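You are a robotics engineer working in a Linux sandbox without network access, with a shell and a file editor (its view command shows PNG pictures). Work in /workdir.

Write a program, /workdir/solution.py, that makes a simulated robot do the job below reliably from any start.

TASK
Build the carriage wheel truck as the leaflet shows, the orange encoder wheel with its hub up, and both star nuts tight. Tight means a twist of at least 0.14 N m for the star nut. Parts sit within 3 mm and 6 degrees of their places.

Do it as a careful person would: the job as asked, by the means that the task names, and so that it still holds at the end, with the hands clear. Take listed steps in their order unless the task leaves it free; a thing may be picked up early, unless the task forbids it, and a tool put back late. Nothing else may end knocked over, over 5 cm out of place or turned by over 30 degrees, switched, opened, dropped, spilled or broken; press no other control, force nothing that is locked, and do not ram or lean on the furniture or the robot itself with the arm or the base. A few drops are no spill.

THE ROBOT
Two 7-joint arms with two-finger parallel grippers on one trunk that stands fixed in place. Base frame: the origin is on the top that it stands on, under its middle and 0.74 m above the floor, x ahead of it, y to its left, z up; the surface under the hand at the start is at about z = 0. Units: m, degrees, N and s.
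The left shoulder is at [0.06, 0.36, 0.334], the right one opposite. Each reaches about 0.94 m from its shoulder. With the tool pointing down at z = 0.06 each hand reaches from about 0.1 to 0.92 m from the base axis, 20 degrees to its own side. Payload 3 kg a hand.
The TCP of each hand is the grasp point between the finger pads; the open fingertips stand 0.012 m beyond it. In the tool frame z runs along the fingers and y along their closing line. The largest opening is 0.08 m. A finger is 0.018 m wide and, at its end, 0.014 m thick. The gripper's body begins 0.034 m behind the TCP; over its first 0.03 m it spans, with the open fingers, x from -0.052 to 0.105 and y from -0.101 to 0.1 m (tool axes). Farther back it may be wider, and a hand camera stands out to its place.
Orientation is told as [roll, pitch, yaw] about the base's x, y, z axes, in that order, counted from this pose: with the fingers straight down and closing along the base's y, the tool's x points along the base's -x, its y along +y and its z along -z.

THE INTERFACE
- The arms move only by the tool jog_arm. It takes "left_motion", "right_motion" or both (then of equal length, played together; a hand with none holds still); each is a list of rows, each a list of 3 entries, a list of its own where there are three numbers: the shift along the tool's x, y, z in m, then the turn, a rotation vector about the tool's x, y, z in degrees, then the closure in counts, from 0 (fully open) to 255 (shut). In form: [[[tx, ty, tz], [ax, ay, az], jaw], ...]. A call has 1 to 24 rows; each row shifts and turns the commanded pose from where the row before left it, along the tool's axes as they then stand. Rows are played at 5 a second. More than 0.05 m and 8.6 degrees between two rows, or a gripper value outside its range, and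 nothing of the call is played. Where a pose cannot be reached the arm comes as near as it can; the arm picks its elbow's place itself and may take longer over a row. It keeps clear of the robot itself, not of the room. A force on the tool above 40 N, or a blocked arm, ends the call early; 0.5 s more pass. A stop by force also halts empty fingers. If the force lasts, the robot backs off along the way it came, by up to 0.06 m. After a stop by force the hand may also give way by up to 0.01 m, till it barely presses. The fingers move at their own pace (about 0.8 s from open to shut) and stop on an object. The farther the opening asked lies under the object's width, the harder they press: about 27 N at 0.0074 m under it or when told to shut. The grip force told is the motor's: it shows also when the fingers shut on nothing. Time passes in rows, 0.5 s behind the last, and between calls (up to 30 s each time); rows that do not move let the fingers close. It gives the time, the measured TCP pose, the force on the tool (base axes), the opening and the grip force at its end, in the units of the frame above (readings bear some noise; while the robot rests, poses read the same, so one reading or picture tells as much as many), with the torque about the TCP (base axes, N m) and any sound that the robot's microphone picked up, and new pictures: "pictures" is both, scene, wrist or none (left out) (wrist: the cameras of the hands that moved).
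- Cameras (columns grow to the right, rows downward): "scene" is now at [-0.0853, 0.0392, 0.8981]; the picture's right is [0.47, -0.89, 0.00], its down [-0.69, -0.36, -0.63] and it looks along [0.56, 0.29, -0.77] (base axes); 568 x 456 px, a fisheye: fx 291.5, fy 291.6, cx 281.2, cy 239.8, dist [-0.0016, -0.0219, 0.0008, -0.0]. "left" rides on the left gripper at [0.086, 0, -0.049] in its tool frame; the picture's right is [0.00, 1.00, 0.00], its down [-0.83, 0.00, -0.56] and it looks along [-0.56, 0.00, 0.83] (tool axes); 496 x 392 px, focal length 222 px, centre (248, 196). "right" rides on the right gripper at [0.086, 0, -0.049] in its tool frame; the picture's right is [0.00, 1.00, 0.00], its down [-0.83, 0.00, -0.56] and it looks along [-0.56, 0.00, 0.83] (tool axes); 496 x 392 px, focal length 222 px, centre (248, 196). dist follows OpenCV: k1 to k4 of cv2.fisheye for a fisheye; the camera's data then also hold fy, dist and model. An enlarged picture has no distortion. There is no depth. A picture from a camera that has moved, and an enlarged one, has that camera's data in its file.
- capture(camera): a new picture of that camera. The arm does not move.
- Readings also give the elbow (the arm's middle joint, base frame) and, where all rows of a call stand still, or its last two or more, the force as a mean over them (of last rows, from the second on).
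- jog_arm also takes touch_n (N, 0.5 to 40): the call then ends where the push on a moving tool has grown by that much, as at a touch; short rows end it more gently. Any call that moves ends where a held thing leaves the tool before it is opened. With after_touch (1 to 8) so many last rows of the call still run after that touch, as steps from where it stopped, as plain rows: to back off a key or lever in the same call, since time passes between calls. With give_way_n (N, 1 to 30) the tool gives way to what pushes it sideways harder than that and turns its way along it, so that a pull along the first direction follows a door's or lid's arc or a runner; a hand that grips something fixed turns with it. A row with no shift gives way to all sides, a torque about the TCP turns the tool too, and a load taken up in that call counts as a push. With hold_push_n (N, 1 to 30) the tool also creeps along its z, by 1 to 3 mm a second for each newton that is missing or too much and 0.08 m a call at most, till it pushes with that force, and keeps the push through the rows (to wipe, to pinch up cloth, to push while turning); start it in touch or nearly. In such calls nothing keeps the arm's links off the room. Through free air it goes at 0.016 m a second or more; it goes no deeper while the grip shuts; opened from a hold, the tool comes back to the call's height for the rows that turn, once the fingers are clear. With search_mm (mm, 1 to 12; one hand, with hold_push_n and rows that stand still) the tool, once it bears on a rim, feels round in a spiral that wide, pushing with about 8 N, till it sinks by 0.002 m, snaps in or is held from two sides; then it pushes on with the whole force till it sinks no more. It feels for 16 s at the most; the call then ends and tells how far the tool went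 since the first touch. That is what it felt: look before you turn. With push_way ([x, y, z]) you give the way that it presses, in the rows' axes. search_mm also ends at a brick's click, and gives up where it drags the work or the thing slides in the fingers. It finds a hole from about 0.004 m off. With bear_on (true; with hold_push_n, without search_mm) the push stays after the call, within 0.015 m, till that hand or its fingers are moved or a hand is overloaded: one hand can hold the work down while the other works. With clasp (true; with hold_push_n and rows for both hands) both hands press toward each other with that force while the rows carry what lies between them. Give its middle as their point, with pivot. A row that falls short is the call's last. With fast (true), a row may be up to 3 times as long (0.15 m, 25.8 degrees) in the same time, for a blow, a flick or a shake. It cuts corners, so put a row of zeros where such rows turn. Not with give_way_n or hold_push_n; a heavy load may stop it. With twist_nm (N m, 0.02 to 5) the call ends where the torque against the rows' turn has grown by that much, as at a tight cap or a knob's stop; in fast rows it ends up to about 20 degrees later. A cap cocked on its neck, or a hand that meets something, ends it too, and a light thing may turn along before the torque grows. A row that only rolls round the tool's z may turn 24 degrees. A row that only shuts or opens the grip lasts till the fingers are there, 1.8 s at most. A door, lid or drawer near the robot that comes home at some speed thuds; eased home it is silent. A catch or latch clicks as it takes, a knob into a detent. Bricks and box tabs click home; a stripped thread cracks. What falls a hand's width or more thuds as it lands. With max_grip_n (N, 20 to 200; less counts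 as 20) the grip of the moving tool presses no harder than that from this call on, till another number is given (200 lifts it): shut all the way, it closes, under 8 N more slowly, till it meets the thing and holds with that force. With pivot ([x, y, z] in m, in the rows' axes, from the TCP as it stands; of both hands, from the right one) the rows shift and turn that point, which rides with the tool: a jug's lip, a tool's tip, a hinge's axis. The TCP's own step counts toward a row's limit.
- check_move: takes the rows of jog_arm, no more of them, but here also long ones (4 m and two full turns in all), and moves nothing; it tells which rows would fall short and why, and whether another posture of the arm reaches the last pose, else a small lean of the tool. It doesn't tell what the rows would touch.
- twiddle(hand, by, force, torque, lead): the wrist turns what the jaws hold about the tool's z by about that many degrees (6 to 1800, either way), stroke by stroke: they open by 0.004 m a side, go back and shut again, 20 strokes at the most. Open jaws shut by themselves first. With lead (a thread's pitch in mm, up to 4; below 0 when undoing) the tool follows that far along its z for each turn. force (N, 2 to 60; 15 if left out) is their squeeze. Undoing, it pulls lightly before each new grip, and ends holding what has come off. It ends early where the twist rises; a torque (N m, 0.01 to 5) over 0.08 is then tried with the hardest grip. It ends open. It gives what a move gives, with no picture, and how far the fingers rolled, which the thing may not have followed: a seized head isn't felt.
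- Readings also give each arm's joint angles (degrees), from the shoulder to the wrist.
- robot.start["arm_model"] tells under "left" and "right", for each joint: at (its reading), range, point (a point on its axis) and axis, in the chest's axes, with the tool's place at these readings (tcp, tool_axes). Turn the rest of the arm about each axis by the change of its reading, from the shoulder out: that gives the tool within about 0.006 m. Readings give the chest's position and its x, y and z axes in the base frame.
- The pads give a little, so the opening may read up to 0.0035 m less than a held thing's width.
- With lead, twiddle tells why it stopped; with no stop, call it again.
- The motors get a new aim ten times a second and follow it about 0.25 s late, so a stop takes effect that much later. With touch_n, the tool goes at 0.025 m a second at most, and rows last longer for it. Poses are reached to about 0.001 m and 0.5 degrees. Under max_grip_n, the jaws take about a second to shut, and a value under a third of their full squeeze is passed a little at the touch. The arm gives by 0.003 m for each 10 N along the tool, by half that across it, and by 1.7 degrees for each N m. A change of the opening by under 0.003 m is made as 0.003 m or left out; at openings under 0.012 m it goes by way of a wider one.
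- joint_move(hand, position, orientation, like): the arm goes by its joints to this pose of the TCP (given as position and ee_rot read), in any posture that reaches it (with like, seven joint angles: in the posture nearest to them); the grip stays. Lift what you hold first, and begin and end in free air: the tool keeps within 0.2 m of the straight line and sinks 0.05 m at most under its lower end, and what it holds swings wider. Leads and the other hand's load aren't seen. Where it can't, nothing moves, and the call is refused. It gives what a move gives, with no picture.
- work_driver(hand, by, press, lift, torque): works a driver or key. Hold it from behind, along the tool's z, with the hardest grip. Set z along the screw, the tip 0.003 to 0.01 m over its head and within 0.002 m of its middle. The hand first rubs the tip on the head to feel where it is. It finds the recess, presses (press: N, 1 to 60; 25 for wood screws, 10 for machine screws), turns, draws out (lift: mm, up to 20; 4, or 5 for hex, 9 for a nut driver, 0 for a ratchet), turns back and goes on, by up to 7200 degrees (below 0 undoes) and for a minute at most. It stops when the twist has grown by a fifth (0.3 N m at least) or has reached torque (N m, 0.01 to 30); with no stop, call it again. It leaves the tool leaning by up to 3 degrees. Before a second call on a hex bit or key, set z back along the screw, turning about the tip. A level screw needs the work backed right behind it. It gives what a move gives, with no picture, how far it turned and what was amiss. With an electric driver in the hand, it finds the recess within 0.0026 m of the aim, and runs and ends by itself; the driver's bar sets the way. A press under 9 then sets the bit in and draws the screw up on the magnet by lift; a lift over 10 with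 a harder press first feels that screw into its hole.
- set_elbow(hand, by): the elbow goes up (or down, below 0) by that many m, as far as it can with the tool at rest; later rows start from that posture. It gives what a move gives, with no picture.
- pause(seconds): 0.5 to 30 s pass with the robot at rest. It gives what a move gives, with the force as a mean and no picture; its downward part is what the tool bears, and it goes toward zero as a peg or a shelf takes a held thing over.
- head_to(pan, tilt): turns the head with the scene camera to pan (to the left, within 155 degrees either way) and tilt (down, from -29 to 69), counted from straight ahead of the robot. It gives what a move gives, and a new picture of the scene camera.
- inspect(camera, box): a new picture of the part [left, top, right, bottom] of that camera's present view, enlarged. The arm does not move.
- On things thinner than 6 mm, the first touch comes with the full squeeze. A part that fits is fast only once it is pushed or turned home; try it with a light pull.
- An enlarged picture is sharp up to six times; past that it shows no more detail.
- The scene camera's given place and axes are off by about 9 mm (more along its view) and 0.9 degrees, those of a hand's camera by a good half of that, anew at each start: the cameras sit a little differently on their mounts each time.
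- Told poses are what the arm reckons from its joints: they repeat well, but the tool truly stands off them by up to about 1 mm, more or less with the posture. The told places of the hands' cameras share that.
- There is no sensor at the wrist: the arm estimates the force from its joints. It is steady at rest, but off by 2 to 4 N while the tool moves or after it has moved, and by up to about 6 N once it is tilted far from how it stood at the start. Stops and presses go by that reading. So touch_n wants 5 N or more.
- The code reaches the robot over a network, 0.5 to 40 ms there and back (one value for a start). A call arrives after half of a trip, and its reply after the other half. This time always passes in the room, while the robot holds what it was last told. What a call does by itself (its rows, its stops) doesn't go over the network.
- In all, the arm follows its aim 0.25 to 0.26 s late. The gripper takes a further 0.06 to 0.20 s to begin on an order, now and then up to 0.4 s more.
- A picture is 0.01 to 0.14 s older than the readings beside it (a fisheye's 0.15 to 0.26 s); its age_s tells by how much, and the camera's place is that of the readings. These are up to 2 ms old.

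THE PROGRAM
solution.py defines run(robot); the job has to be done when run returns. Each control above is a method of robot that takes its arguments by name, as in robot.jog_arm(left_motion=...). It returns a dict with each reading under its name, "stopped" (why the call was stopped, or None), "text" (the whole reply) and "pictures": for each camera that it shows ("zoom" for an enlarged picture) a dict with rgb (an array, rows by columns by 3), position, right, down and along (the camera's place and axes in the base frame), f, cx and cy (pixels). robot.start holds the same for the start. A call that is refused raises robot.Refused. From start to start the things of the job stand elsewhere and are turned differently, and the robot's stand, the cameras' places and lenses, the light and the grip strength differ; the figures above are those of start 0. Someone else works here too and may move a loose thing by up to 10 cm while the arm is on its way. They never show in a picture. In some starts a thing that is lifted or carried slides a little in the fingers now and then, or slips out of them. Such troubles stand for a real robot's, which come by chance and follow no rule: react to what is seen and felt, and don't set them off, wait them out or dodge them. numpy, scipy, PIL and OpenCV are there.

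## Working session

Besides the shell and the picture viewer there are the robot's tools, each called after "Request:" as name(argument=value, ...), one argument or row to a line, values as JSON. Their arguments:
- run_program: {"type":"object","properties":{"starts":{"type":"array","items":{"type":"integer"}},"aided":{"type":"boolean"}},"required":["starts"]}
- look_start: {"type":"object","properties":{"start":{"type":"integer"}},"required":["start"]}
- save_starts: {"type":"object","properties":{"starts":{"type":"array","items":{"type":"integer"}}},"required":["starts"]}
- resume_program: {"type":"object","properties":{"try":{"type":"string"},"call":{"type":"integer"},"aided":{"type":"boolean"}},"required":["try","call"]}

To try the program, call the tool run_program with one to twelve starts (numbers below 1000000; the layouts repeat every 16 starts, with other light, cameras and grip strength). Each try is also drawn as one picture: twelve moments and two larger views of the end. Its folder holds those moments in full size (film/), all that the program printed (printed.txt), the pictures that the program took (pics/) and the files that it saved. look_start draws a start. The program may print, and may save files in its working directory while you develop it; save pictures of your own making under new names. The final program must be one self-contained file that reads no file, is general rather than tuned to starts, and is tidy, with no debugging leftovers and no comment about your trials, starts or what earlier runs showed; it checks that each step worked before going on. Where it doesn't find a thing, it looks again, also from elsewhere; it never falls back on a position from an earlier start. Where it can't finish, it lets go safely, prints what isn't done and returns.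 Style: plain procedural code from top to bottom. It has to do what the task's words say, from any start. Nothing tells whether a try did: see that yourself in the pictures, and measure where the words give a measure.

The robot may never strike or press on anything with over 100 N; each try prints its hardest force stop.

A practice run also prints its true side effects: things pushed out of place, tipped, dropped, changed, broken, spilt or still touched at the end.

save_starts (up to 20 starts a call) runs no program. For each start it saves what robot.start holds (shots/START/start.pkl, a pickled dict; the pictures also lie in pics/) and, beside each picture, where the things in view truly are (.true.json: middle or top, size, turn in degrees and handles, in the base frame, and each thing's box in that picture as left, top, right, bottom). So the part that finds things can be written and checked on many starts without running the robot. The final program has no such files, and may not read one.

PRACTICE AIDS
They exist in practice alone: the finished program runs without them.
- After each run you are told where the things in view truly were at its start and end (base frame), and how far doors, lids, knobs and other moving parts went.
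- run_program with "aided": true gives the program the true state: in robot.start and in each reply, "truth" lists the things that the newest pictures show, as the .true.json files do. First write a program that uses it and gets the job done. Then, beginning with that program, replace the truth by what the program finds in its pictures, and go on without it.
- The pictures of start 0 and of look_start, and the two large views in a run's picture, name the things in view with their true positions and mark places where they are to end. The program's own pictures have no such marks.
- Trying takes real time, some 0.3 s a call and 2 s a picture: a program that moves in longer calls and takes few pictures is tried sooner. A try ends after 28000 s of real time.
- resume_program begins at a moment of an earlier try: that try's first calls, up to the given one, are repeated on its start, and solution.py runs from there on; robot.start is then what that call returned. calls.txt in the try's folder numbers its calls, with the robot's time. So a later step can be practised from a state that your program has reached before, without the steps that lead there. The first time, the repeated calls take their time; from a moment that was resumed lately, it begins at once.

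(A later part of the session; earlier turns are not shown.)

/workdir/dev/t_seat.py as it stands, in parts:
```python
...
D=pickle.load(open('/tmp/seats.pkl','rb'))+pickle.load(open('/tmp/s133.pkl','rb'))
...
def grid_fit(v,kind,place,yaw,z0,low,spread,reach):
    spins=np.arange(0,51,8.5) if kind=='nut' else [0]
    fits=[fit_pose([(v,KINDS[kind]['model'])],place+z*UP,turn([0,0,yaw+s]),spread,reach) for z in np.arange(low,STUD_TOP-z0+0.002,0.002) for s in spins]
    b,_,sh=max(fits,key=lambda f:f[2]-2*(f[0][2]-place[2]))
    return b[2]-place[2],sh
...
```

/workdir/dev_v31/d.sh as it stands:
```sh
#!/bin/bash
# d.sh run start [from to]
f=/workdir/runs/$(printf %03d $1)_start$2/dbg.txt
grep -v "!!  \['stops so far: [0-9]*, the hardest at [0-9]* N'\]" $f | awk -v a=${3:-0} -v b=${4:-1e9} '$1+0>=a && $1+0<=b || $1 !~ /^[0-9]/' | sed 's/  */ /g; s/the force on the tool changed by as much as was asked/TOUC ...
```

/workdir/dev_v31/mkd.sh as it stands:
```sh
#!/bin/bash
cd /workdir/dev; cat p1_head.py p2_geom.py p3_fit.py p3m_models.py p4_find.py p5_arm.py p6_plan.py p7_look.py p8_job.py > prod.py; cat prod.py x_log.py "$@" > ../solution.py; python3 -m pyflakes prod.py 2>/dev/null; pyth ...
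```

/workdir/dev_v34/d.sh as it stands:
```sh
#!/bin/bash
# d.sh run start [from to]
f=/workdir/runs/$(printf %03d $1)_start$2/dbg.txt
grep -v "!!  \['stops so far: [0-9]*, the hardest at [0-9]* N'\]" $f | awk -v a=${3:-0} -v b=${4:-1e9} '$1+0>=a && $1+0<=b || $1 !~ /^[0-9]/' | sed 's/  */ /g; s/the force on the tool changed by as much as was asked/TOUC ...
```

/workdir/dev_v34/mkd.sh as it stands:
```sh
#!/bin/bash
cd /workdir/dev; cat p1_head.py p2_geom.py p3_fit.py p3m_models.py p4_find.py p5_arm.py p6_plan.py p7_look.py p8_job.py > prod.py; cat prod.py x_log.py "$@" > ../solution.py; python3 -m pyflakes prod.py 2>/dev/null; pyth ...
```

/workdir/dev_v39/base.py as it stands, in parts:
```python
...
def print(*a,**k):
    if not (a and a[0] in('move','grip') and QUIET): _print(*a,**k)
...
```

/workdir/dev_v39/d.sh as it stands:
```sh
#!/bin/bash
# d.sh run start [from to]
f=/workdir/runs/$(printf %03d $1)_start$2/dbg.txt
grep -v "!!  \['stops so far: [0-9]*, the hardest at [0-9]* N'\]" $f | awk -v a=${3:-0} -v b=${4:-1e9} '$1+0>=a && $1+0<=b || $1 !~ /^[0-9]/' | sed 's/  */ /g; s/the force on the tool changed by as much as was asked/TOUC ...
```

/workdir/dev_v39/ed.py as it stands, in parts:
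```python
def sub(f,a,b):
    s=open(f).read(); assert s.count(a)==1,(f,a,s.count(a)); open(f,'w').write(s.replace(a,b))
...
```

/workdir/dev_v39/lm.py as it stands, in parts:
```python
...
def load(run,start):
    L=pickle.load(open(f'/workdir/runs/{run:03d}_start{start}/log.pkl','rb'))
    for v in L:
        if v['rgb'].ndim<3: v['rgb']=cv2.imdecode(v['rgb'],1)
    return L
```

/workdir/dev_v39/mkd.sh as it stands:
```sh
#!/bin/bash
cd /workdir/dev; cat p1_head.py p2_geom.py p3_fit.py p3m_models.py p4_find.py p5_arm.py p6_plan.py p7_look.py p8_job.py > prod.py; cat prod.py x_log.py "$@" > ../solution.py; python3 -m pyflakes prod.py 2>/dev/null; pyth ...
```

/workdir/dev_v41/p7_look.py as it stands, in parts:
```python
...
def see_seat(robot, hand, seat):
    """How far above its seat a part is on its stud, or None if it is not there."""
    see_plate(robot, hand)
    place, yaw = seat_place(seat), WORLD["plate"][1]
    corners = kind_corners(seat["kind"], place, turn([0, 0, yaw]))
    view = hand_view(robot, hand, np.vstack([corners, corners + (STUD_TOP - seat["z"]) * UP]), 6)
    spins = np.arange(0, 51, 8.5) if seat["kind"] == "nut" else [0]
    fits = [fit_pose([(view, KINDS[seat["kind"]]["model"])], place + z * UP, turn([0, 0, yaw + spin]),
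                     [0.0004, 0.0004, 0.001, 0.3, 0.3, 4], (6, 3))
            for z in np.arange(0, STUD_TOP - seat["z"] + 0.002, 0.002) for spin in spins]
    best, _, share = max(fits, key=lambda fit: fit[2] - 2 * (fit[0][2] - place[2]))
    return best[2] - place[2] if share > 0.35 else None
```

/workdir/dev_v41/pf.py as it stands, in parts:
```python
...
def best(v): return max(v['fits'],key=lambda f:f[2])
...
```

View /workdir/pics/m.png

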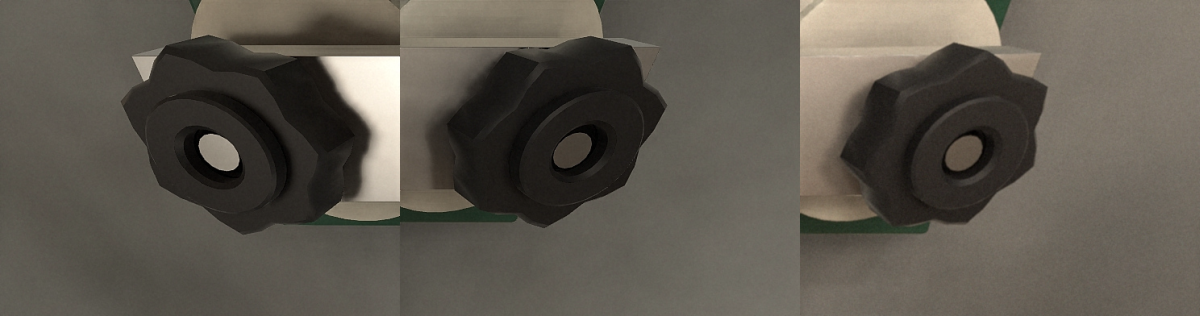

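```bash
cd /workdir/dev; export OMP_NUM_THREADS=1; PYTHONPATH=. python3 - <<'E'
from ed import *
sub('p7_look.py','''                     [0.0004, 0.0004, 0.001, 0.3, 0.3, 4], (6, 3))''','''                     [0.0004, 0.0004, 0.001, 0.3, 0.3, 4], (14, 6, 3))''')
sub('p7_look.py','''    return best[2] - place[2] if share > 0.35 else None''','''    return best[2] - place[2] if share > {"spacer": 0.28, "bar": 0.6}.get(seat["kind"], 0.38) else None''')
E
./mkd.sh; cat > t_seat4.py <<'E'
from t_seat import *
E=lambda *a:grid_fit(*a,0,[0.0004,0.0004,0.001,0.3,0.3,4],(14,6,3))
part=int(sys.argv[1]);R=collections.defaultdict(list)
for o in D[part::2]:
    v=dict(o)
    if v['rgb'].ndim<3: v['rgb']=cv2.imdecode(v['rgb'],1)
    h,sh=E(v,o['kind'],o['seat'],o['yaw'],o['z']); R[o['kind'],o['h'] is None].append((sh,h*1000))
    if o['name'].startswith('133'): print(o['name'],h*1000,sh)
for k in sorted(R):
    r=np.array(R[k]); print(k,len(r),'share',np.percentile(r[:,0],[0,2,50,100]),'h',np.percentile(r[:,1],[0,50,100]), np.sort(r[(r[:,1]>0.8)&(r[:,1]<7),1]) if k[0]=='nut' else '')
E
(python3 t_seat4.py 0 > /tmp/o1 &  python3 t_seat4.py 1 > /tmp/o2; wait); cat /tmp/o1 /tmp/o2; cat p6_plan.py
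```

```text
1880 prod.py
133:331 -0.9021100537980192 0.6842105263157895
('bar', False) 36 share [0.7  0.73 0.81 0.91] h [-0.49  0.14  1.91] 
('encoder', False) 28 share [0.8  0.8  0.82 0.86] h [-0.25  0.38  1.46] 
('nut', False) 123 share [0.59 0.67 0.78 0.96] h [-0.3   0.21  8.1 ] [4.28 6.12]
('nut', True) 1 share [0.32 0.32 0.32 0.32] h [-0.72 -0.72 -0.72] []
('spacer', False) 146 share [0.49 0.61 0.77 0.89] h [-1.46 -0.47  0.99] 
('spacer', True) 5 share [0.   0.   0.02 0.04] h [ 0.    2.2  15.52] 
('wheel', False) 75 share [0.75 0.76 0.86 0.94] h [-0.67 -0.1   2.23] 
133:325 -0.6612495054245728 0.7368421052631579
133:338 -1.3262570729373826 0.6578947368421053
('bar', False) 25 share [0.75 0.75 0.79 0.88] h [-0.47  0.04  3.12] 
('encoder', False) 36 share [0.78 0.8  0.82 0.88] h [-0.43  0.48  1.47] 
('nut', False) 127 share [0.41 0.63 0.86 0.97] h [-0.8   7.41  8.05] [3.83 3.84]
('spacer', False) 147 share [0.49 0.54 0.78 0.89] h [-1.43 -0.54  0.62] 
('spacer', True) 5 share [0.   0.   0.   0.01] h [0.   0.   3.96] 
('wheel', False) 74 share [0.75 0.77 0.86 0.92] h [-0.9   0.11  1.83] 


# ---------------------------------------------------------------- keeping clear of things

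def pillar(xy, radius, top):
    """Points on the top and the side of an upright cylinder."""
    rings = [(r, top) for r in np.arange(radius, 0, -0.008)] + [(radius, z) for z in np.arange(top, 0, -0.012)[1:]]
    return np.vstack([arc_edge(r, z, "", count=max(6, int(r / 0.0012)), centre=xy)[0] for r, z in rings])


def sheet(place, axes, half_x, half_y, spacing=0.009):
    x, y = np.meshgrid(*[np.linspace(-half, half, int(2 * half / spacing) + 2) for half in (half_x, half_y)])
    return place + np.stack([x.ravel(), y.ravel()], 1) @ axes[:, :2].T


def part_points(kind, place, axes):
    shape = KINDS[kind]
    if kind == "bar":
        return sheet(place + shape["height"] * axes[:, 2], axes, *shape["half"])
    return pillar((0, 0), shape["half"][0], shape["height"]) @ axes.T + place


def seat_place(seat):
    """Where the underside of a part belongs."""
    place, yaw = WORLD["plate"]
    return place + turn([0, 0, yaw]) @ [seat["stud"] * STUD_OFFSET, 0, seat["z"]]


def support(place):
    """The height of the top on which a loose part would lie at a place."""
    if WORLD["plate"] is None:
        return 0.0
    x, y, _ = np.abs((place - WORLD["plate"][0]) @ turn([0, 0, WORLD["plate"][1]]))
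    tops = [PLATE_TOP if x < 0.12 and y < 0.04 else 0.0]
    for seat in WORLD["seats"]:
        on_wheel = seat["kind"] == "wheel" and apart(place, seat_place(seat)) < 0.026
        on_bar = seat["kind"] == "bar" and x < 0.098 and y < 0.013
        if seat["filled"] and (on_wheel or on_bar):
            tops.append(seat["z"] + KINDS[seat["kind"]]["height"])
    return max(tops)


def wanted(kind):
    return sum(seat["kind"] == kind and not seat["filled"] for seat in WORLD["seats"])


def likely_parts(kind):
    """The loose parts of a kind, no more of them than are still wanted."""
    parts = [part for part in WORLD["loose"] if part["kind"] == kind]
    return sorted(parts, key=lambda part: -part["score"])[:wanted(kind)]


def obstacles(but=None):
    """Points on everything that stands on the table. With a part: all but that part and what it lies on."""
    points = [pillar((0, 0), 0.05, 0.06), sheet(np.array([0.015, 0, 0.1]), np.eye(3), 0.05, 0.025)]
    points += [part_points(part["kind"], part["place"], part_axes(part)) for part in WORLD["loose"] if part is not but
               and (part["score"] > 1.5 or any(part is likely for likely in likely_parts(part["kind"])))]
    if WORLD["leaflet"] is not None:
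        edge, axes = WORLD["leaflet"][0], turn([0, 0, WORLD["leaflet"][1]])
        for slope in (-1, 1):
            middle = edge + axes @ [0.092 + 0.052 * slope + WORLD["leeway"], 0, 0.135]
            points.append(sheet(middle, axes @ turn([0, 70 * slope, 0]), 0.145, 0.22, 0.014))
    if WORLD["plate"] is not None:
        axes = turn([0, 0, WORLD["plate"][1]])
        points.append(sheet(WORLD["plate"][0] + PLATE_TOP * UP, axes, 0.12, 0.04))
        for stud, top in ((-1, STUD_TOP), (0, PIN_TOP), (1, STUD_TOP)):
            points.append(pillar(seat_place(dict(stud=stud, z=0)), 0.004, top))
        points += [part_points(seat["kind"], seat_place(seat), axes) for seat in WORLD["seats"] if seat["filled"]]
    points = np.vstack(points)
    return points[(points - but["place"]) @ but["tilt"][:, 2] > 0.002] if but else points


def hand_boxes(opening):
    """Low and high corners, in the tool frame, of boxes round the fingers, body, camera and wrist."""
    y = opening / 2
    return np.array([[[-0.010, y, -0.008], [0.010, y + 0.013, 0.012]],
                     [[-0.010, -y - 0.013, -0.008], [0.010, -y, 0.012]],
                     [[-0.012, y, -0.036], [0.012, y + 0.026, -0.008]],
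                     [[-0.012, -y - 0.026, -0.036], [0.012, -y, -0.008]],
                     [[-0.028, -0.105, -0.17], [0.028, 0.105, -0.034]],
                     [[-0.055, -0.022, -0.10], [0.108, 0.022, -0.044]],
                     [[-0.055, -0.055, -0.30], [0.055, 0.055, -0.10]]])


def gap(points, boxes):
    outside = np.maximum(0, np.maximum(boxes[:, None, 0] - points, points - boxes[:, None, 1]))
    return np.sqrt((outside ** 2).sum(-1).min(initial=1.0))


def clearance(poses, opening, points, held=None):
    """The least distance from the hand, and from what it holds, to the points."""
    boxes, least = hand_boxes(opening), 1.0
    for pose in poses:
        near = (points[np.hypot(*(points[:, :2] - pose[:2]).T) < 0.25] - pose[:3]) @ tool_axes(*pose[3:])
        least = min(least, gap(near, boxes))
        if held:
            corners = kind_corners(held["kind"], 0, np.eye(3))
            least = min(least, gap((near - held["place"]) @ held["axes"], corners[None, [0, -1]]))
    return least


def alike(poses, pose):
    return (np.abs(poses - pose) < [0.05, 0.05, 1, 25, 8]).all(-1)


def shun(hand, pose):
    """Notes that a pose did not work, so that others are preferred from now on."""
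    ARMS[hand]["shunned"] = np.vstack([ARMS[hand]["shunned"], pose])


def strain(hand, pose):
    """How awkward a pose is for an arm: 0 is easy, infinity is out of reach."""
    fingers = tool_axes(*pose[3:])[:, 2]
    flange = pose[:3] - 0.21 * fingers
    reach = flange - [0.06, 0.36 * SIDE[hand], 0.333]
    wrist = np.hypot(reach @ fingers, np.linalg.norm(np.cross(reach, fingers)) - 0.088)
    angle, other_arm = wound(hand, pose, pose[3]), apart(flange, (0.06, -0.36 * SIDE[hand]))
    if not (0.16 < wrist < 0.68 and -200 < angle < 110 and other_arm > 0.14):
        return np.inf
    crowding = 40 * max(0, 0.215 - wrist) + 15 * max(0, 0.3 - other_arm)
    setbacks = alike(ARMS[hand]["shunned"], pose).sum()
    return crowding + wrist + ((angle + 25) / 130) ** 2 + abs(pose[4]) / 20 + 1.5 * setbacks


def find_way(robot, hand, goals):
    """A clear way to the first goal from which the arm can go on through the others, or None."""
    arm, goal = ARMS[hand], goals[0]
    start, points = arm["pose"], obstacles()

    def middle(pose):
        return hub(hand, max(TRAVEL_Z, goal[2]), pose[3] - heading(hand, pose) + hub(hand, 0)[3], pose[4])

    for way in ([goal], [middle(goal), goal], [middle(start), middle(goal), goal]):
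        if clearance(steps(start, way, 0.02, 10), arm["opening"], points, arm["held"]) > 0.005:
            reason = why_not(robot, hand, way + goals[1:])
            if not reason:
                return way
            if "no clear posture" in reason:
                break
    return None


def unfold(robot, hand):
    """Frees an arm that has folded up so far that no straight way leads back to the middle of the table."""
    if not find_way(robot, hand, [hub(hand, TRAVEL_Z)]):
        goal = hub(hand, 0.4)
        rise(robot, hand, raised(ARMS[hand]["pose"], 0.35))
        note(robot.joint_move(hand=hand, position=goal[:3].tolist(), orientation=[0, 0, goal[3]], like=OPEN_POSTURE))


def first(entry):
    return entry[0]


def rank(hand, options, opening, points, least=0.002):
    """Cost and poses of the options whose poses are clear of the points, the best first."""
    ranked = []
    for poses in options:
        cost = max(strain(hand, pose) for pose in poses)
        if cost < np.inf:
            room = clearance(steps(poses[0], poses, 0.025, 15), opening, points)
            if room > least:
                ranked.append((cost + 2 * max(0, 1 - room / 0.025) ** 2 + 4 * max(0, 1 - room / 0.01), poses))
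    return sorted(ranked, key=first)


def go_to_best(robot, hand, ranked):
    """Goes to the first pose of the best option that the arm can follow. Returns that option, or None."""
    ranked = list(ranked)
    for _ in range(min(len(ranked), 50)):
        _, poses = ranked.pop(0)
        way = find_way(robot, hand, poses)
        if way:
            move(robot, hand, *way)
            return poses
        shun(hand, poses[-1])
        ranked = sorted(((cost + 1.5 * alike(other[-1], poses[-1]), other) for cost, other in ranked), key=first)
    return None


def send_best_hand(robot, rankings, opening):
    """Takes the hand with the best option to its first pose. Returns that hand and option, or twice None."""
    for hand in sorted((hand for hand in rankings if rankings[hand]),
                       key=lambda hand: min(map(first, rankings[hand])) + 0.3 * ARMS[hand]["parked"]):
        use(robot, hand)
        set_jaws(robot, hand, opening)
        poses = go_to_best(robot, hand, sorted(rankings[hand], key=first))
        if poses:
            return hand, poses
    return None, None


def yaws_at(hand, place, period=None, phase=0.0):
    """The yaws that the wrist allows at a place: every 15 degrees, or those that repeat a phase."""
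    middle = heading(hand, place) - 45 * SIDE[hand]
    if period is None:
        return middle + np.arange(-150, 151, 15)
    nearest = middle + wrap(phase - middle, period)
    return [yaw for yaw in nearest + period * np.arange(-1, 2) if abs(yaw - middle) < 156]
```

```bash
cd /workdir/dev; export OMP_NUM_THREADS=1; python3 - <<'E'
import pickle
D=pickle.load(open('/tmp/seats.pkl','rb'))
print([(o['name'],round(o['h']*1000,1),o['sh']) for o in D if o['kind']=='nut' and o['h'] is not None and 0.0008<o['h']<0.007])
E
ls -la ../solution.py; tail -3 ../solution.py
```

```text
[('31:58:108', 6.0, 0.86), ('35:62:140', 4.2, 0.73), ('37:90:134', 3.9, 0.83), ('37:90:167', 4.3, 0.79)]
-rw-r--r-- 1 agent agent 93306 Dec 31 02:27 ../solution.py
        builtins.print('real %.0f cpu %.0f pics %d checks %d calls %d elbow %.2f'%(time.time()-t0,time.process_time(),len(LOG),ST['checks'],ST['calls'],ST.get('low',9)))
        for v in LOG: v['rgb']=cv2.imencode('.jpg',v['rgb'],[1,97,cv2.IMWRITE_JPEG_SAMPLING_FACTOR,cv2.IMWRITE_JPEG_SAMPLING_FACTOR_444])[1]
        pickle.dump(LOG,open('log.pkl','wb'));open('dbg.txt','w').write('\n'.join(DBG)+'\n')
```

Request:
run_program(
  starts=[133,120,122,123,125,126,127,129,131,132,134,136],
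)

```text
start 133: the program ran to its end; ended at 1061 s after 923 calls; force stops 0; side effects: none; picture: runs/052_start133/film.png
truly, at the start (base frame, m): truck plate middle [0.239, -0.049, 0.038], turned 91.0 degrees; brass spacer middle [0.315, -0.141, 0.005], turned 28.0 degrees; grooved wheel middle [0.497, 0.137, 0.009], turned -36.0 degrees; brass spacer middle [0.381, -0.211, 0.005], turned 86.0 degrees; brass spacer middle [0.348, -0.082, 0.005], turned -162.0 degrees; grooved wheel middle [0.281, -0.25, 0.009], turned 2.0 degrees; encoder wheel middle [0.409, -0.309, 0.013], turned -125.0 degrees; keeper bar middle [0.404, -0.019, 0.005], turned -89.0 degrees; star nut middle [0.3, 0.252, 0.008], turned -88.0 degrees; star nut middle [0.44, -0.191, 0.008], turned -120.0 degrees; leaflet middle [0.615, -0.153, 0.133], turned -79.0 degrees
truly, at the end (base frame, m): truck plate middle [0.238, -0.05, 0.038], turned 91.0 degrees; brass spacer middle [0.237, 0.03, 0.047], turned -38.0 degrees; brass spacer middle [0.236, 0.029, 0.019], turned -65.0 degrees; grooved wheel middle [0.239, -0.13, 0.033], turned -81.0 degrees; grooved wheel middle [0.237, 0.03, 0.033], turned -146.0 degrees; keeper bar middle [0.237, -0.051, 0.057], turned -89.0 degrees; star nut middle [0.237, 0.03, 0.071], turned -96.0 degrees; star nut middle [0.239, -0.13, 0.071], turned -42.0 degrees; eyelet bar middle [0.42, 0.85, 0.014], turned -96.0 degrees
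177 Trouble: the wheel is no longer there.
1061 The truck is built and both star nuts are tight.
real 1493 cpu 54 pics 158 checks 94 calls 923 elbow 0.44

start 120: the program ran to its end; ended at 1059 s after 952 calls; force stops 0; side effects: none; picture: runs/052_start120/film.png
truly, at the start (base frame, m): truck plate middle [0.3, 0.101, 0.038], turned -90.0 degrees; grooved wheel middle [0.412, 0.187, 0.009], turned 69.0 degrees; grooved wheel middle [0.352, -0.199, 0.009], turned 165.0 degrees; encoder wheel middle [0.424, -0.01, 0.013], turned 16.0 degrees; keeper bar middle [0.088, 0.129, 0.005], turned -95.0 degrees; star nut middle [0.191, 0.119, 0.008], turned 143.0 degrees; star nut middle [0.229, -0.074, 0.008], turned -64.0 degrees; leaflet middle [0.624, 0.08, 0.133], turned -84.0 degrees
truly, at the end (base frame, m): truck plate middle [0.3, 0.1, 0.038], turned -90.0 degrees; brass spacer middle [0.301, 0.181, 0.047], turned 84.0 degrees; brass spacer middle [0.299, 0.02, 0.047], turned -106.0 degrees; grooved wheel middle [0.3, 0.18, 0.033], turned -7.0 degrees; grooved wheel middle [0.3, 0.021, 0.033], turned 174.0 degrees; encoder wheel middle [0.3, 0.1, 0.039], turned 70.0 degrees; keeper bar middle [0.3, 0.101, 0.057], turned 90.0 degrees; star nut middle [0.3, 0.18, 0.071], turned -152.0 degrees; star nut middle [0.3, 0.02, 0.071], turned -66.0 degrees
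118 Trouble: the wheel is no longer there.
411 Trouble: the bar has slipped out of the fingers.
1059 The truck is built and both star nuts are tight.
real 1489 cpu 51 pics 168 checks 96 calls 952 elbow 0.40

start 122: the program ran to its end; ended at 1138 s after 1017 calls; force stops 0; side effects: none; picture: runs/052_start122/film.png
truly, at the start (base frame, m): truck plate middle [0.341, 0.097, 0.038], turned -7.0 degrees; grooved wheel middle [0.416, 0.275, 0.009], turned -35.0 degrees; grooved wheel middle [0.224, -0.278, 0.009], turned -158.0 degrees; encoder wheel middle [0.106, 0.077, 0.013], turned -75.0 degrees; keeper bar middle [0.423, -0.078, 0.005], turned 75.0 degrees; star nut middle [0.346, 0.347, 0.008], turned -166.0 degrees; star nut middle [0.532, -0.122, 0.008], turned -126.0 degrees; leaflet middle [0.66, 0.209, 0.133], turned -92.0 degrees
truly, at the end (base frame, m): truck plate middle [0.341, 0.097, 0.038], turned -7.0 degrees; grooved wheel middle [0.42, 0.087, 0.033], turned -63.0 degrees; grooved wheel middle [0.261, 0.107, 0.033], turned -100.0 degrees; keeper bar middle [0.341, 0.096, 0.057], turned 173.0 degrees; star nut middle [0.262, 0.107, 0.071], turned -172.0 degrees; star nut middle [0.42, 0.086, 0.071], turned 90.0 degrees
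79 Trouble: the spacer has slipped out of the fingers.
465 Trouble: the nut has slipped out of the fingers.
1138 The truck is built and both star nuts are tight.
real 1562 cpu 80 pics 177 checks 114 calls 1017 elbow 0.42

start 123: the program ran to its end; ended at 1102 s after 934 calls; force stops 0; side effects: none; picture: runs/052_start123/film.png
truly, at the start (base frame, m): truck plate middle [0.258, 0.038, 0.038], turned -94.0 degrees; grooved wheel middle [0.113, 0.213, 0.009], turned 134.0 degrees; brass spacer middle [0.493, 0.041, 0.005], turned -111.0 degrees; brass spacer middle [0.553, -0.241, 0.005], turned 118.0 degrees; grooved wheel middle [0.35, -0.243, 0.009], turned 60.0 degrees; encoder wheel middle [0.156, -0.09, 0.013], turned 41.0 degrees; keeper bar middle [0.434, 0.096, 0.005], turned 100.0 degrees; star nut middle [0.211, 0.208, 0.008], turned 91.0 degrees; star nut middle [0.439, -0.055, 0.008], turned 11.0 degrees; leaflet middle [0.648, 0.014, 0.133], turned -94.0 degrees
truly, at the end (base frame, m): truck plate middle [0.258, 0.04, 0.038], turned -94.0 degrees; grooved wheel middle [0.264, 0.119, 0.033], turned -50.0 degrees; grooved wheel middle [0.251, -0.039, 0.033], turned 97.0 degrees; keeper bar middle [0.257, 0.04, 0.057], turned 86.0 degrees; star nut middle [0.251, -0.04, 0.071], turned 86.0 degrees; star nut middle [0.264, 0.12, 0.071], turned 7.0 degrees
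1102 The truck is built and both star nuts are tight.
real 1552 cpu 48 pics 153 checks 86 calls 934 elbow 0.45

start 125: the program ran to its end; ended at 959 s after 855 calls; force stops 0; side effects: none; picture: runs/052_start125/film.png
truly, at the start (base frame, m): truck plate middle [0.27, -0.023, 0.038], turned -88.0 degrees; grooved wheel middle [0.387, 0.122, 0.009], turned -180.0 degrees; brass spacer middle [0.428, -0.195, 0.005], turned -180.0 degrees; grooved wheel middle [0.154, 0.019, 0.009], turned -131.0 degrees; encoder wheel middle [0.398, -0.259, 0.013], turned -172.0 degrees; keeper bar middle [0.412, -0.064, 0.005], turned -77.0 degrees; star nut middle [0.307, 0.352, 0.008], turned 7.0 degrees; star nut middle [0.357, -0.42, 0.008], turned 146.0 degrees; leaflet middle [0.64, -0.038, 0.133], turned -90.0 degrees
truly, at the end (base frame, m): truck plate middle [0.269, -0.023, 0.038], turned -88.0 degrees; brass spacer middle [0.271, -0.103, 0.047], turned -74.0 degrees; grooved wheel middle [0.272, -0.103, 0.033], turned 175.0 degrees; grooved wheel middle [0.267, 0.057, 0.033], turned -83.0 degrees; encoder wheel middle [0.269, -0.023, 0.039], turned -130.0 degrees; keeper bar middle [0.269, -0.022, 0.057], turned -88.0 degrees; star nut middle [0.267, 0.057, 0.071], turned -2.0 degrees; star nut middle [0.271, -0.103, 0.071], turned -138.0 degrees
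959 The truck is built and both star nuts are tight.
real 1386 cpu 42 pics 150 checks 92 calls 855 elbow 0.38

start 126: the program ran to its end; ended at 980 s after 850 calls; force stops 0; side effects: none; picture: runs/052_start126/film.png
truly, at the start (base frame, m): truck plate middle [0.201, 0.013, 0.038], turned 18.0 degrees; brass spacer middle [0.363, 0.075, 0.005], turned -55.0 degrees; grooved wheel middle [0.362, 0.205, 0.009], turned -164.0 degrees; brass spacer middle [0.408, 0.065, 0.005], turned 58.0 degrees; brass spacer middle [0.438, 0.007, 0.005], turned -97.0 degrees; grooved wheel middle [0.124, -0.146, 0.009], turned 127.0 degrees; encoder wheel middle [0.22, -0.125, 0.013], turned 105.0 degrees; keeper bar middle [0.315, -0.219, 0.005], turned -114.0 degrees; star nut middle [0.3, 0.382, 0.008], turned 114.0 degrees; star nut middle [0.462, -0.194, 0.008], turned 175.0 degrees; leaflet middle [0.639, 0.105, 0.133], turned -96.0 degrees
truly, at the end (base frame, m): truck plate middle [0.201, 0.015, 0.038], turned 18.0 degrees; grooved wheel middle [0.125, -0.011, 0.033], turned 68.0 degrees; grooved wheel middle [0.277, 0.04, 0.033], turned 168.0 degrees; keeper bar middle [0.201, 0.015, 0.057], turned -162.0 degrees; star nut middle [0.277, 0.04, 0.071], turned -37.0 degrees; star nut middle [0.125, -0.011, 0.071], turned 104.0 degrees
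626 Trouble: a move was stopped.
980 The truck is built and both star nuts are tight.
real 1409 cpu 54 pics 155 checks 72 calls 850 elbow 0.44

start 127: the program ran to its end; ended at 1031 s after 867 calls; force stops 0; side effects: none; picture: runs/052_start127/film.png
truly, at the start (base frame, m): truck plate middle [0.295, 0.163, 0.038], turned -86.0 degrees; grooved wheel middle [0.128, 0.076, 0.009], turned 109.0 degrees; grooved wheel middle [0.421, -0.241, 0.009], turned -76.0 degrees; encoder wheel middle [0.283, -0.084, 0.013], turned 116.0 degrees; keeper bar middle [0.403, 0.089, 0.005], turned -104.0 degrees; star nut middle [0.395, 0.345, 0.008], turned -48.0 degrees; star nut middle [0.124, -0.094, 0.008], turned 54.0 degrees; leaflet middle [0.609, 0.081, 0.133], turned -94.0 degrees
truly, at the end (base frame, m): truck plate middle [0.295, 0.163, 0.038], turned -86.0 degrees; grooved wheel middle [0.29, 0.244, 0.033], turned 69.0 degrees; brass spacer middle [0.291, 0.244, 0.047], turned -58.0 degrees; brass spacer middle [0.3, 0.083, 0.047], turned -139.0 degrees; grooved wheel middle [0.3, 0.084, 0.033], turned -66.0 degrees; encoder wheel middle [0.296, 0.164, 0.039], turned 130.0 degrees; keeper bar middle [0.295, 0.163, 0.057], turned -86.0 degrees; star nut middle [0.3, 0.084, 0.071], turned -109.0 degrees; star nut middle [0.291, 0.243, 0.071], turned 137.0 degrees
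128 Trouble: the arm fell short.
149 Trouble: the fingers did not get round the wheel.
152 Trouble: the arm fell short.
1031 The truck is built and both star nuts are tight.
real 1438 cpu 54 pics 156 checks 94 calls 867 elbow 0.36

start 129: the program ran to its end; ended at 1098 s after 892 calls; force stops 0; side effects: none; picture: runs/052_start129/film.png
truly, at the start (base frame, m): truck plate middle [0.259, -0.104, 0.038], turned 47.0 degrees; brass spacer middle [0.405, -0.156, 0.005], turned -43.0 degrees; grooved wheel middle [0.168, 0.067, 0.009], turned -2.0 degrees; brass spacer middle [0.456, -0.137, 0.005], turned 37.0 degrees; brass spacer middle [0.415, -0.23, 0.005], turned 14.0 degrees; grooved wheel middle [0.352, -0.293, 0.009], turned 151.0 degrees; encoder wheel middle [0.301, -0.412, 0.013], turned -66.0 degrees; keeper bar middle [0.441, 0.01, 0.005], turned -101.0 degrees; star nut middle [0.352, 0.18, 0.008], turned 168.0 degrees; star nut middle [0.25, -0.334, 0.008], turned -177.0 degrees; leaflet middle [0.647, -0.066, 0.133], turned -89.0 degrees
truly, at the end (base frame, m): truck plate middle [0.259, -0.103, 0.038], turned 47.0 degrees; grooved wheel middle [0.205, -0.163, 0.033], turned -4.0 degrees; grooved wheel middle [0.313, -0.045, 0.033], turned -173.0 degrees; keeper bar middle [0.259, -0.104, 0.057], turned -133.0 degrees; star nut middle [0.205, -0.162, 0.071], turned 91.0 degrees; star nut middle [0.313, -0.044, 0.071], turned 65.0 degrees; eyelet bar middle [0.42, 0.85, 0.014], turned -96.0 degrees
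1098 The truck is built and both star nuts are tight.
real 1508 cpu 53 pics 161 checks 99 calls 892 elbow 0.33

start 131: the program ran to its end; ended at 1157 s after 1104 calls; force stops 0; side effects: none; picture: runs/052_start131/film.png
truly, at the start (base frame, m): truck plate middle [0.175, 0.137, 0.038], turned -50.0 degrees; brass spacer middle [0.433, 0.075, 0.005], turned -69.0 degrees; grooved wheel middle [0.464, 0.422, 0.009], turned -115.0 degrees; brass spacer middle [0.423, 0.006, 0.005], turned -118.0 degrees; brass spacer middle [0.499, -0.016, 0.005], turned -173.0 degrees; grooved wheel middle [0.369, -0.142, 0.009], turned 156.0 degrees; encoder wheel middle [0.147, -0.185, 0.013], turned -91.0 degrees; keeper bar middle [0.438, 0.257, 0.005], turned -69.0 degrees; star nut middle [0.328, 0.126, 0.008], turned -162.0 degrees; star nut middle [0.23, -0.092, 0.008], turned 50.0 degrees; leaflet middle [0.646, 0.099, 0.133], turned -93.0 degrees
truly, at the end (base frame, m): truck plate middle [0.174, 0.136, 0.038], turned -50.0 degrees; grooved wheel middle [0.225, 0.075, 0.033], turned 176.0 degrees; grooved wheel middle [0.123, 0.197, 0.033], turned 162.0 degrees; encoder wheel middle [0.174, 0.136, 0.039], turned -49.0 degrees; keeper bar middle [0.174, 0.137, 0.057], turned -50.0 degrees; star nut middle [0.123, 0.198, 0.071], turned -175.0 degrees; star nut middle [0.225, 0.075, 0.071], turned 90.0 degrees
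110 Trouble: the stud is out of reach with this grip.
376 Trouble: the stud is out of reach with this grip.
1157 The truck is built and both star nuts are tight.
real 1653 cpu 50 pics 171 checks 178 calls 1104 elbow 0.38

start 132: the program ran to its end; ended at 1177 s after 1026 calls; force stops 0; side effects: none; picture: runs/052_start132/film.png
truly, at the start (base frame, m): truck plate middle [0.294, 0.107, 0.038], turned -92.0 degrees; grooved wheel middle [0.428, 0.263, 0.009], turned -57.0 degrees; brass spacer middle [0.384, 0.099, 0.005], turned -163.0 degrees; grooved wheel middle [0.233, -0.112, 0.009], turned -14.0 degrees; encoder wheel middle [0.021, -0.228, 0.013], turned -81.0 degrees; keeper bar middle [0.342, -0.217, 0.005], turned -99.0 degrees; star nut middle [0.086, 0.138, 0.008], turned -134.0 degrees; star nut middle [0.139, -0.042, 0.008], turned -69.0 degrees; leaflet middle [0.555, -0.04, 0.133], turned -94.0 degrees
truly, at the end (base frame, m): truck plate middle [0.294, 0.107, 0.038], turned -92.0 degrees; grooved wheel middle [0.291, 0.026, 0.033], turned -99.0 degrees; brass spacer middle [0.292, 0.027, 0.047], turned 149.0 degrees; grooved wheel middle [0.297, 0.187, 0.033], turned 7.0 degrees; keeper bar middle [0.294, 0.107, 0.057], turned -92.0 degrees; star nut middle [0.297, 0.187, 0.071], turned 56.0 degrees; star nut middle [0.292, 0.027, 0.071], turned -13.0 degrees
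382 Trouble: the arm fell short.
543 Trouble: the arm fell short.
572 Trouble: the fingers did not get round the nut.
1177 The truck is built and both star nuts are tight.
real 1558 cpu 56 pics 166 checks 144 calls 1026 elbow 0.46

start 134: the program ran to its end; ended at 1001 s after 833 calls; force stops 0; side effects: none; picture: runs/052_start134/film.png
truly, at the start (base frame, m): truck plate middle [0.3, -0.072, 0.038], turned -90.0 degrees; brass spacer middle [0.449, -0.157, 0.005], turned -98.0 degrees; grooved wheel middle [0.288, 0.132, 0.009], turned -64.0 degrees; brass spacer middle [0.491, -0.171, 0.005], turned -114.0 degrees; brass spacer middle [0.399, -0.106, 0.005], turned 52.0 degrees; grooved wheel middle [0.188, -0.126, 0.009], turned -113.0 degrees; encoder wheel middle [0.289, -0.32, 0.013], turned -85.0 degrees; keeper bar middle [0.463, 0.165, 0.005], turned 101.0 degrees; star nut middle [0.204, 0.198, 0.008], turned 128.0 degrees; star nut middle [0.324, -0.399, 0.008], turned 58.0 degrees; leaflet middle [0.649, -0.022, 0.133], turned -85.0 degrees
truly, at the end (base frame, m): truck plate middle [0.298, -0.072, 0.038], turned -90.0 degrees; grooved wheel middle [0.298, -0.152, 0.033], turned -60.0 degrees; brass spacer middle [0.298, -0.153, 0.047], turned 108.0 degrees; grooved wheel middle [0.299, 0.008, 0.033], turned -169.0 degrees; encoder wheel middle [0.298, -0.072, 0.039], turned -15.0 degrees; keeper bar middle [0.298, -0.071, 0.057], turned 90.0 degrees; star nut middle [0.298, 0.008, 0.071], turned 111.0 degrees; star nut middle [0.298, -0.152, 0.071], turned 122.0 degrees; eyelet bar middle [0.42, 0.85, 0.014], turned -96.0 degrees
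1000 The truck is built and both star nuts are tight.
real 1458 cpu 49 pics 152 checks 67 calls 833 elbow 0.41

start 136: the program ran to its end; ended at 1120 s after 988 calls; force stops 0; side effects: none; picture: runs/052_start136/film.png
truly, at the start (base frame, m): truck plate middle [0.3, 0.101, 0.038], turned -90.0 degrees; brass spacer middle [0.332, 0.319, 0.005], turned -84.0 degrees; grooved wheel middle [0.412, 0.187, 0.009], turned 69.0 degrees; brass spacer middle [0.368, -0.063, 0.005], turned 32.0 degrees; grooved wheel middle [0.352, -0.199, 0.009], turned 165.0 degrees; encoder wheel middle [0.424, -0.01, 0.013], turned 16.0 degrees; keeper bar middle [0.088, 0.129, 0.005], turned -95.0 degrees; star nut middle [0.191, 0.119, 0.008], turned 143.0 degrees; star nut middle [0.229, -0.074, 0.008], turned -64.0 degrees; leaflet middle [0.624, 0.08, 0.133], turned -84.0 degrees
truly, at the end (base frame, m): truck plate middle [0.3, 0.101, 0.038], turned -90.0 degrees; grooved wheel middle [0.3, 0.021, 0.033], turned 9.0 degrees; grooved wheel middle [0.299, 0.181, 0.033], turned -171.0 degrees; encoder wheel middle [0.3, 0.101, 0.039], turned 77.0 degrees; keeper bar middle [0.299, 0.101, 0.057], turned -90.0 degrees; star nut middle [0.3, 0.021, 0.071], turned -160.0 degrees; star nut middle [0.3, 0.181, 0.071], turned 73.0 degrees
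771 Trouble: no nut was found in reach.
1120 The truck is built and both star nuts are tight.
real 1559 cpu 60 pics 158 checks 130 calls 988 elbow 0.30
```

```bash
cd /workdir/dev; mkdir -p ../dev_v42; cp p*.py x_*.py mkd.sh ../dev_v42/; ls ../runs/052_start133/film | tr '\n' ' '; echo; echo ---127; W=210 ./d.sh 52 127 118 175; echo ---126; W=210 ./d.sh 52 126 610 640
```

```text
00_0s.png 01_36s.png 02_84s.png 03_119s.png 04_169s.png 05_239s.png 06_366s.png 07_513s.png 08_633s.png 09_740s.png 10_915s.png 11_1061s.png 
---127
 120.2 #125 aim [ 0.21 -0.56 0.34]
 121.7 #126 lowered [289.9 242.9 82.0 y-56.9 l0.3] to 82.6
 122.7 #128 held True [ 0.67 -0.03 13.29] lean -0.0 skew -0.00 w 0.016 v22 sh 1.00
 125.1 #129 lowered [290.4 242.9 47.6 y-56.9 l0.3] to 47.0
 125.1 #129 let_go left
 128.2 #137 !! ["left hand out of reach, approached as far as the arm can: row 2 (row 2: the arm would meet the robot's body; short by 0.01 m and 6.0 degrees)"] [('[299.0 234.0 121.8 y-49.3 l1.8]', 0.0262, [-1.
 128.2 #137 >>> Trouble: the arm fell short.
 128.2 #137 recover
 129.2 #139 fill ('spacer', 1)
 132.0 #141 goto left [363.0 169.5 135.0 y3.7 l15.0] of 48 checks 17 elbows [[-2, 10, 51], [-2, -37, 65]]
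 133.0 #143 plate left [295.54 163.76 0.27] 93.70 v23 sh 0.85 0.85
 133.0 #144 seat spacer -0.62 v24 sh 0.63
 133.0 #144 fill ('wheel', -1)
 133.0 #144 pick ('wheel', -1)
 133.0 #144 look_about
 139.8 #147 goto left [131.8 73.7 14.0 y-120.9 l0.0] of 34 checks 18 elbows [[-20, 33, 53], [-2, -37, 65]]
 140.8 #149 stock 25 whe(126,72)3.3
 140.8 #150 part True wheel [128.04 75.86 -0.12] -0.4 v26 sh 0.95
 145.6 #154 part True wheel [127.97 75.57 0.05] -0.4 v27 sh 0.96
 147.4 #156 aim [-0.07 -0.07 -0.45]
 149.0 #157 !! ["left hand out of reach, approached as far as the arm can: row 3 (row 3: the arm would meet the robot's body; short by 0.004 m and 0.0 degrees)"] [('[128.2 76.1 41.0 y-120.9 l-0.1]', 0.0643, [0.
 149.0 #157 >>> Trouble: the fingers did not get round the wheel.
 149.0 #157 recover
 151.8 #171 !! ['left hand out of reach, approached as far as the arm can: row 2 (row 2: joint 4 at its end (1 is at the shoulder); short by 0.024 m and 0.0 degrees)'] [('[125.1 70.8 70.6 y-120.9 l0.1]', 0.0643
 151.8 #171 >>> Trouble: the arm fell short.
 151.8 #171 recover
 154.0 #175 fill ('wheel', -1)
 154.0 #175 pick ('wheel', -1)
 154.0 #175 look_about
 159.8 #178 goto left [363.2 170.2 135.0 y3.7 l15.0] of 48 checks 33 elbows [[14, 38, 65], [-2, -37, 65]]
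 160.8 #180 plate left [295.43 162.99 0.58] 93.72 v28 sh 0.88 0.86
 164.2 #182 goto left [424.8 -237.3 14.0 y-88.6 l0.0] of 62 checks 34 elbows [[12, 8, 49], [-2, -37, 65]]
 165.3 #184 stock 29 whe(417,-250)3.0 spa(295,-137)1.2
 165.3 #185 part True wheel [ 421.42 -241.77 -0.19] -0.1 v30 sh 0.91
 168.4 #189 part True wheel [ 421.07 -241.7 -0.13] -0.1 v31 sh 0.97
 168.4 #189 aim [-0.17 -0.3 -0.07]
 173.5 #193 held True [ 0.89 -0.01 14.06] lean -0.8 skew -0.00 w 0.0503 v32 sh 0.90
---126
 617.8 #594 aim [ 0.28 -0.04 -0.3 ]
 617.8 #595 part True nut [124.81 -11.2 64.43] 12.6 v116 sh 0.82
 626.3 #600 !! ["row 4 (left hand): the arm was blocked (arm near the robot's body); the commanded pose is now the measured one"] [('[125.8 -12.2 81.3 y-151.1 l-0.4]', 0.0442, [-0.8, -2.4, 0.1])]
 626.3 #600 >>> Trouble: a move was stopped.
 626.3 #600 recover
 628.3 #604 fill ('nut', -1)
 628.3 #604 tighten ('nut', -1)
 633.2 #607 goto left [213.0 -24.4 135.0 y-71.5 l0.0] of 44 checks 58 elbows [[9, 28, 65], [-6, -42, 63]]
 634.2 #609 plate left [200.61 13.63 0.45] 18.20 v117 sh 0.59 0.59
 634.2 #610 seat nut 1.21 v118 sh 0.76
 638.1 #612 goto left [124.6 -11.4 79.5 y-178.7 l0.0] of 105 checks 59 elbows [[9, 29, 65], [-6, -42, 63]]
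```

```bash
cd /workdir/dev; export OMP_NUM_THREADS=1; cat > t_end.py <<'E'
import sys,glob,re,cv2,numpy as np
# last plate view of each try
ims=[]
for d in sorted(glob.glob('/workdir/runs/%03d_start*'%int(sys.argv[1]))):
    fs=sorted(glob.glob(d+'/pics/*.png'),key=lambda f:int(f.split('/')[-1].split('_')[0]))
    im=cv2.resize(cv2.imread(fs[-2])[:260],(520,273),interpolation=cv2.INTER_AREA)
    cv2.putText(im,d.split('_')[-1],(4,265),0,0.6,(0,0,255),2); ims.append(im)
while len(ims)%3: ims.append(0*ims[0])
cv2.imwrite('/workdir/pics/m.png',np.vstack([np.hstack(ims[i:i+3]) for i in range(0,len(ims),3)]))
E
python3 t_end.py 52
```

```text
(no output)
```

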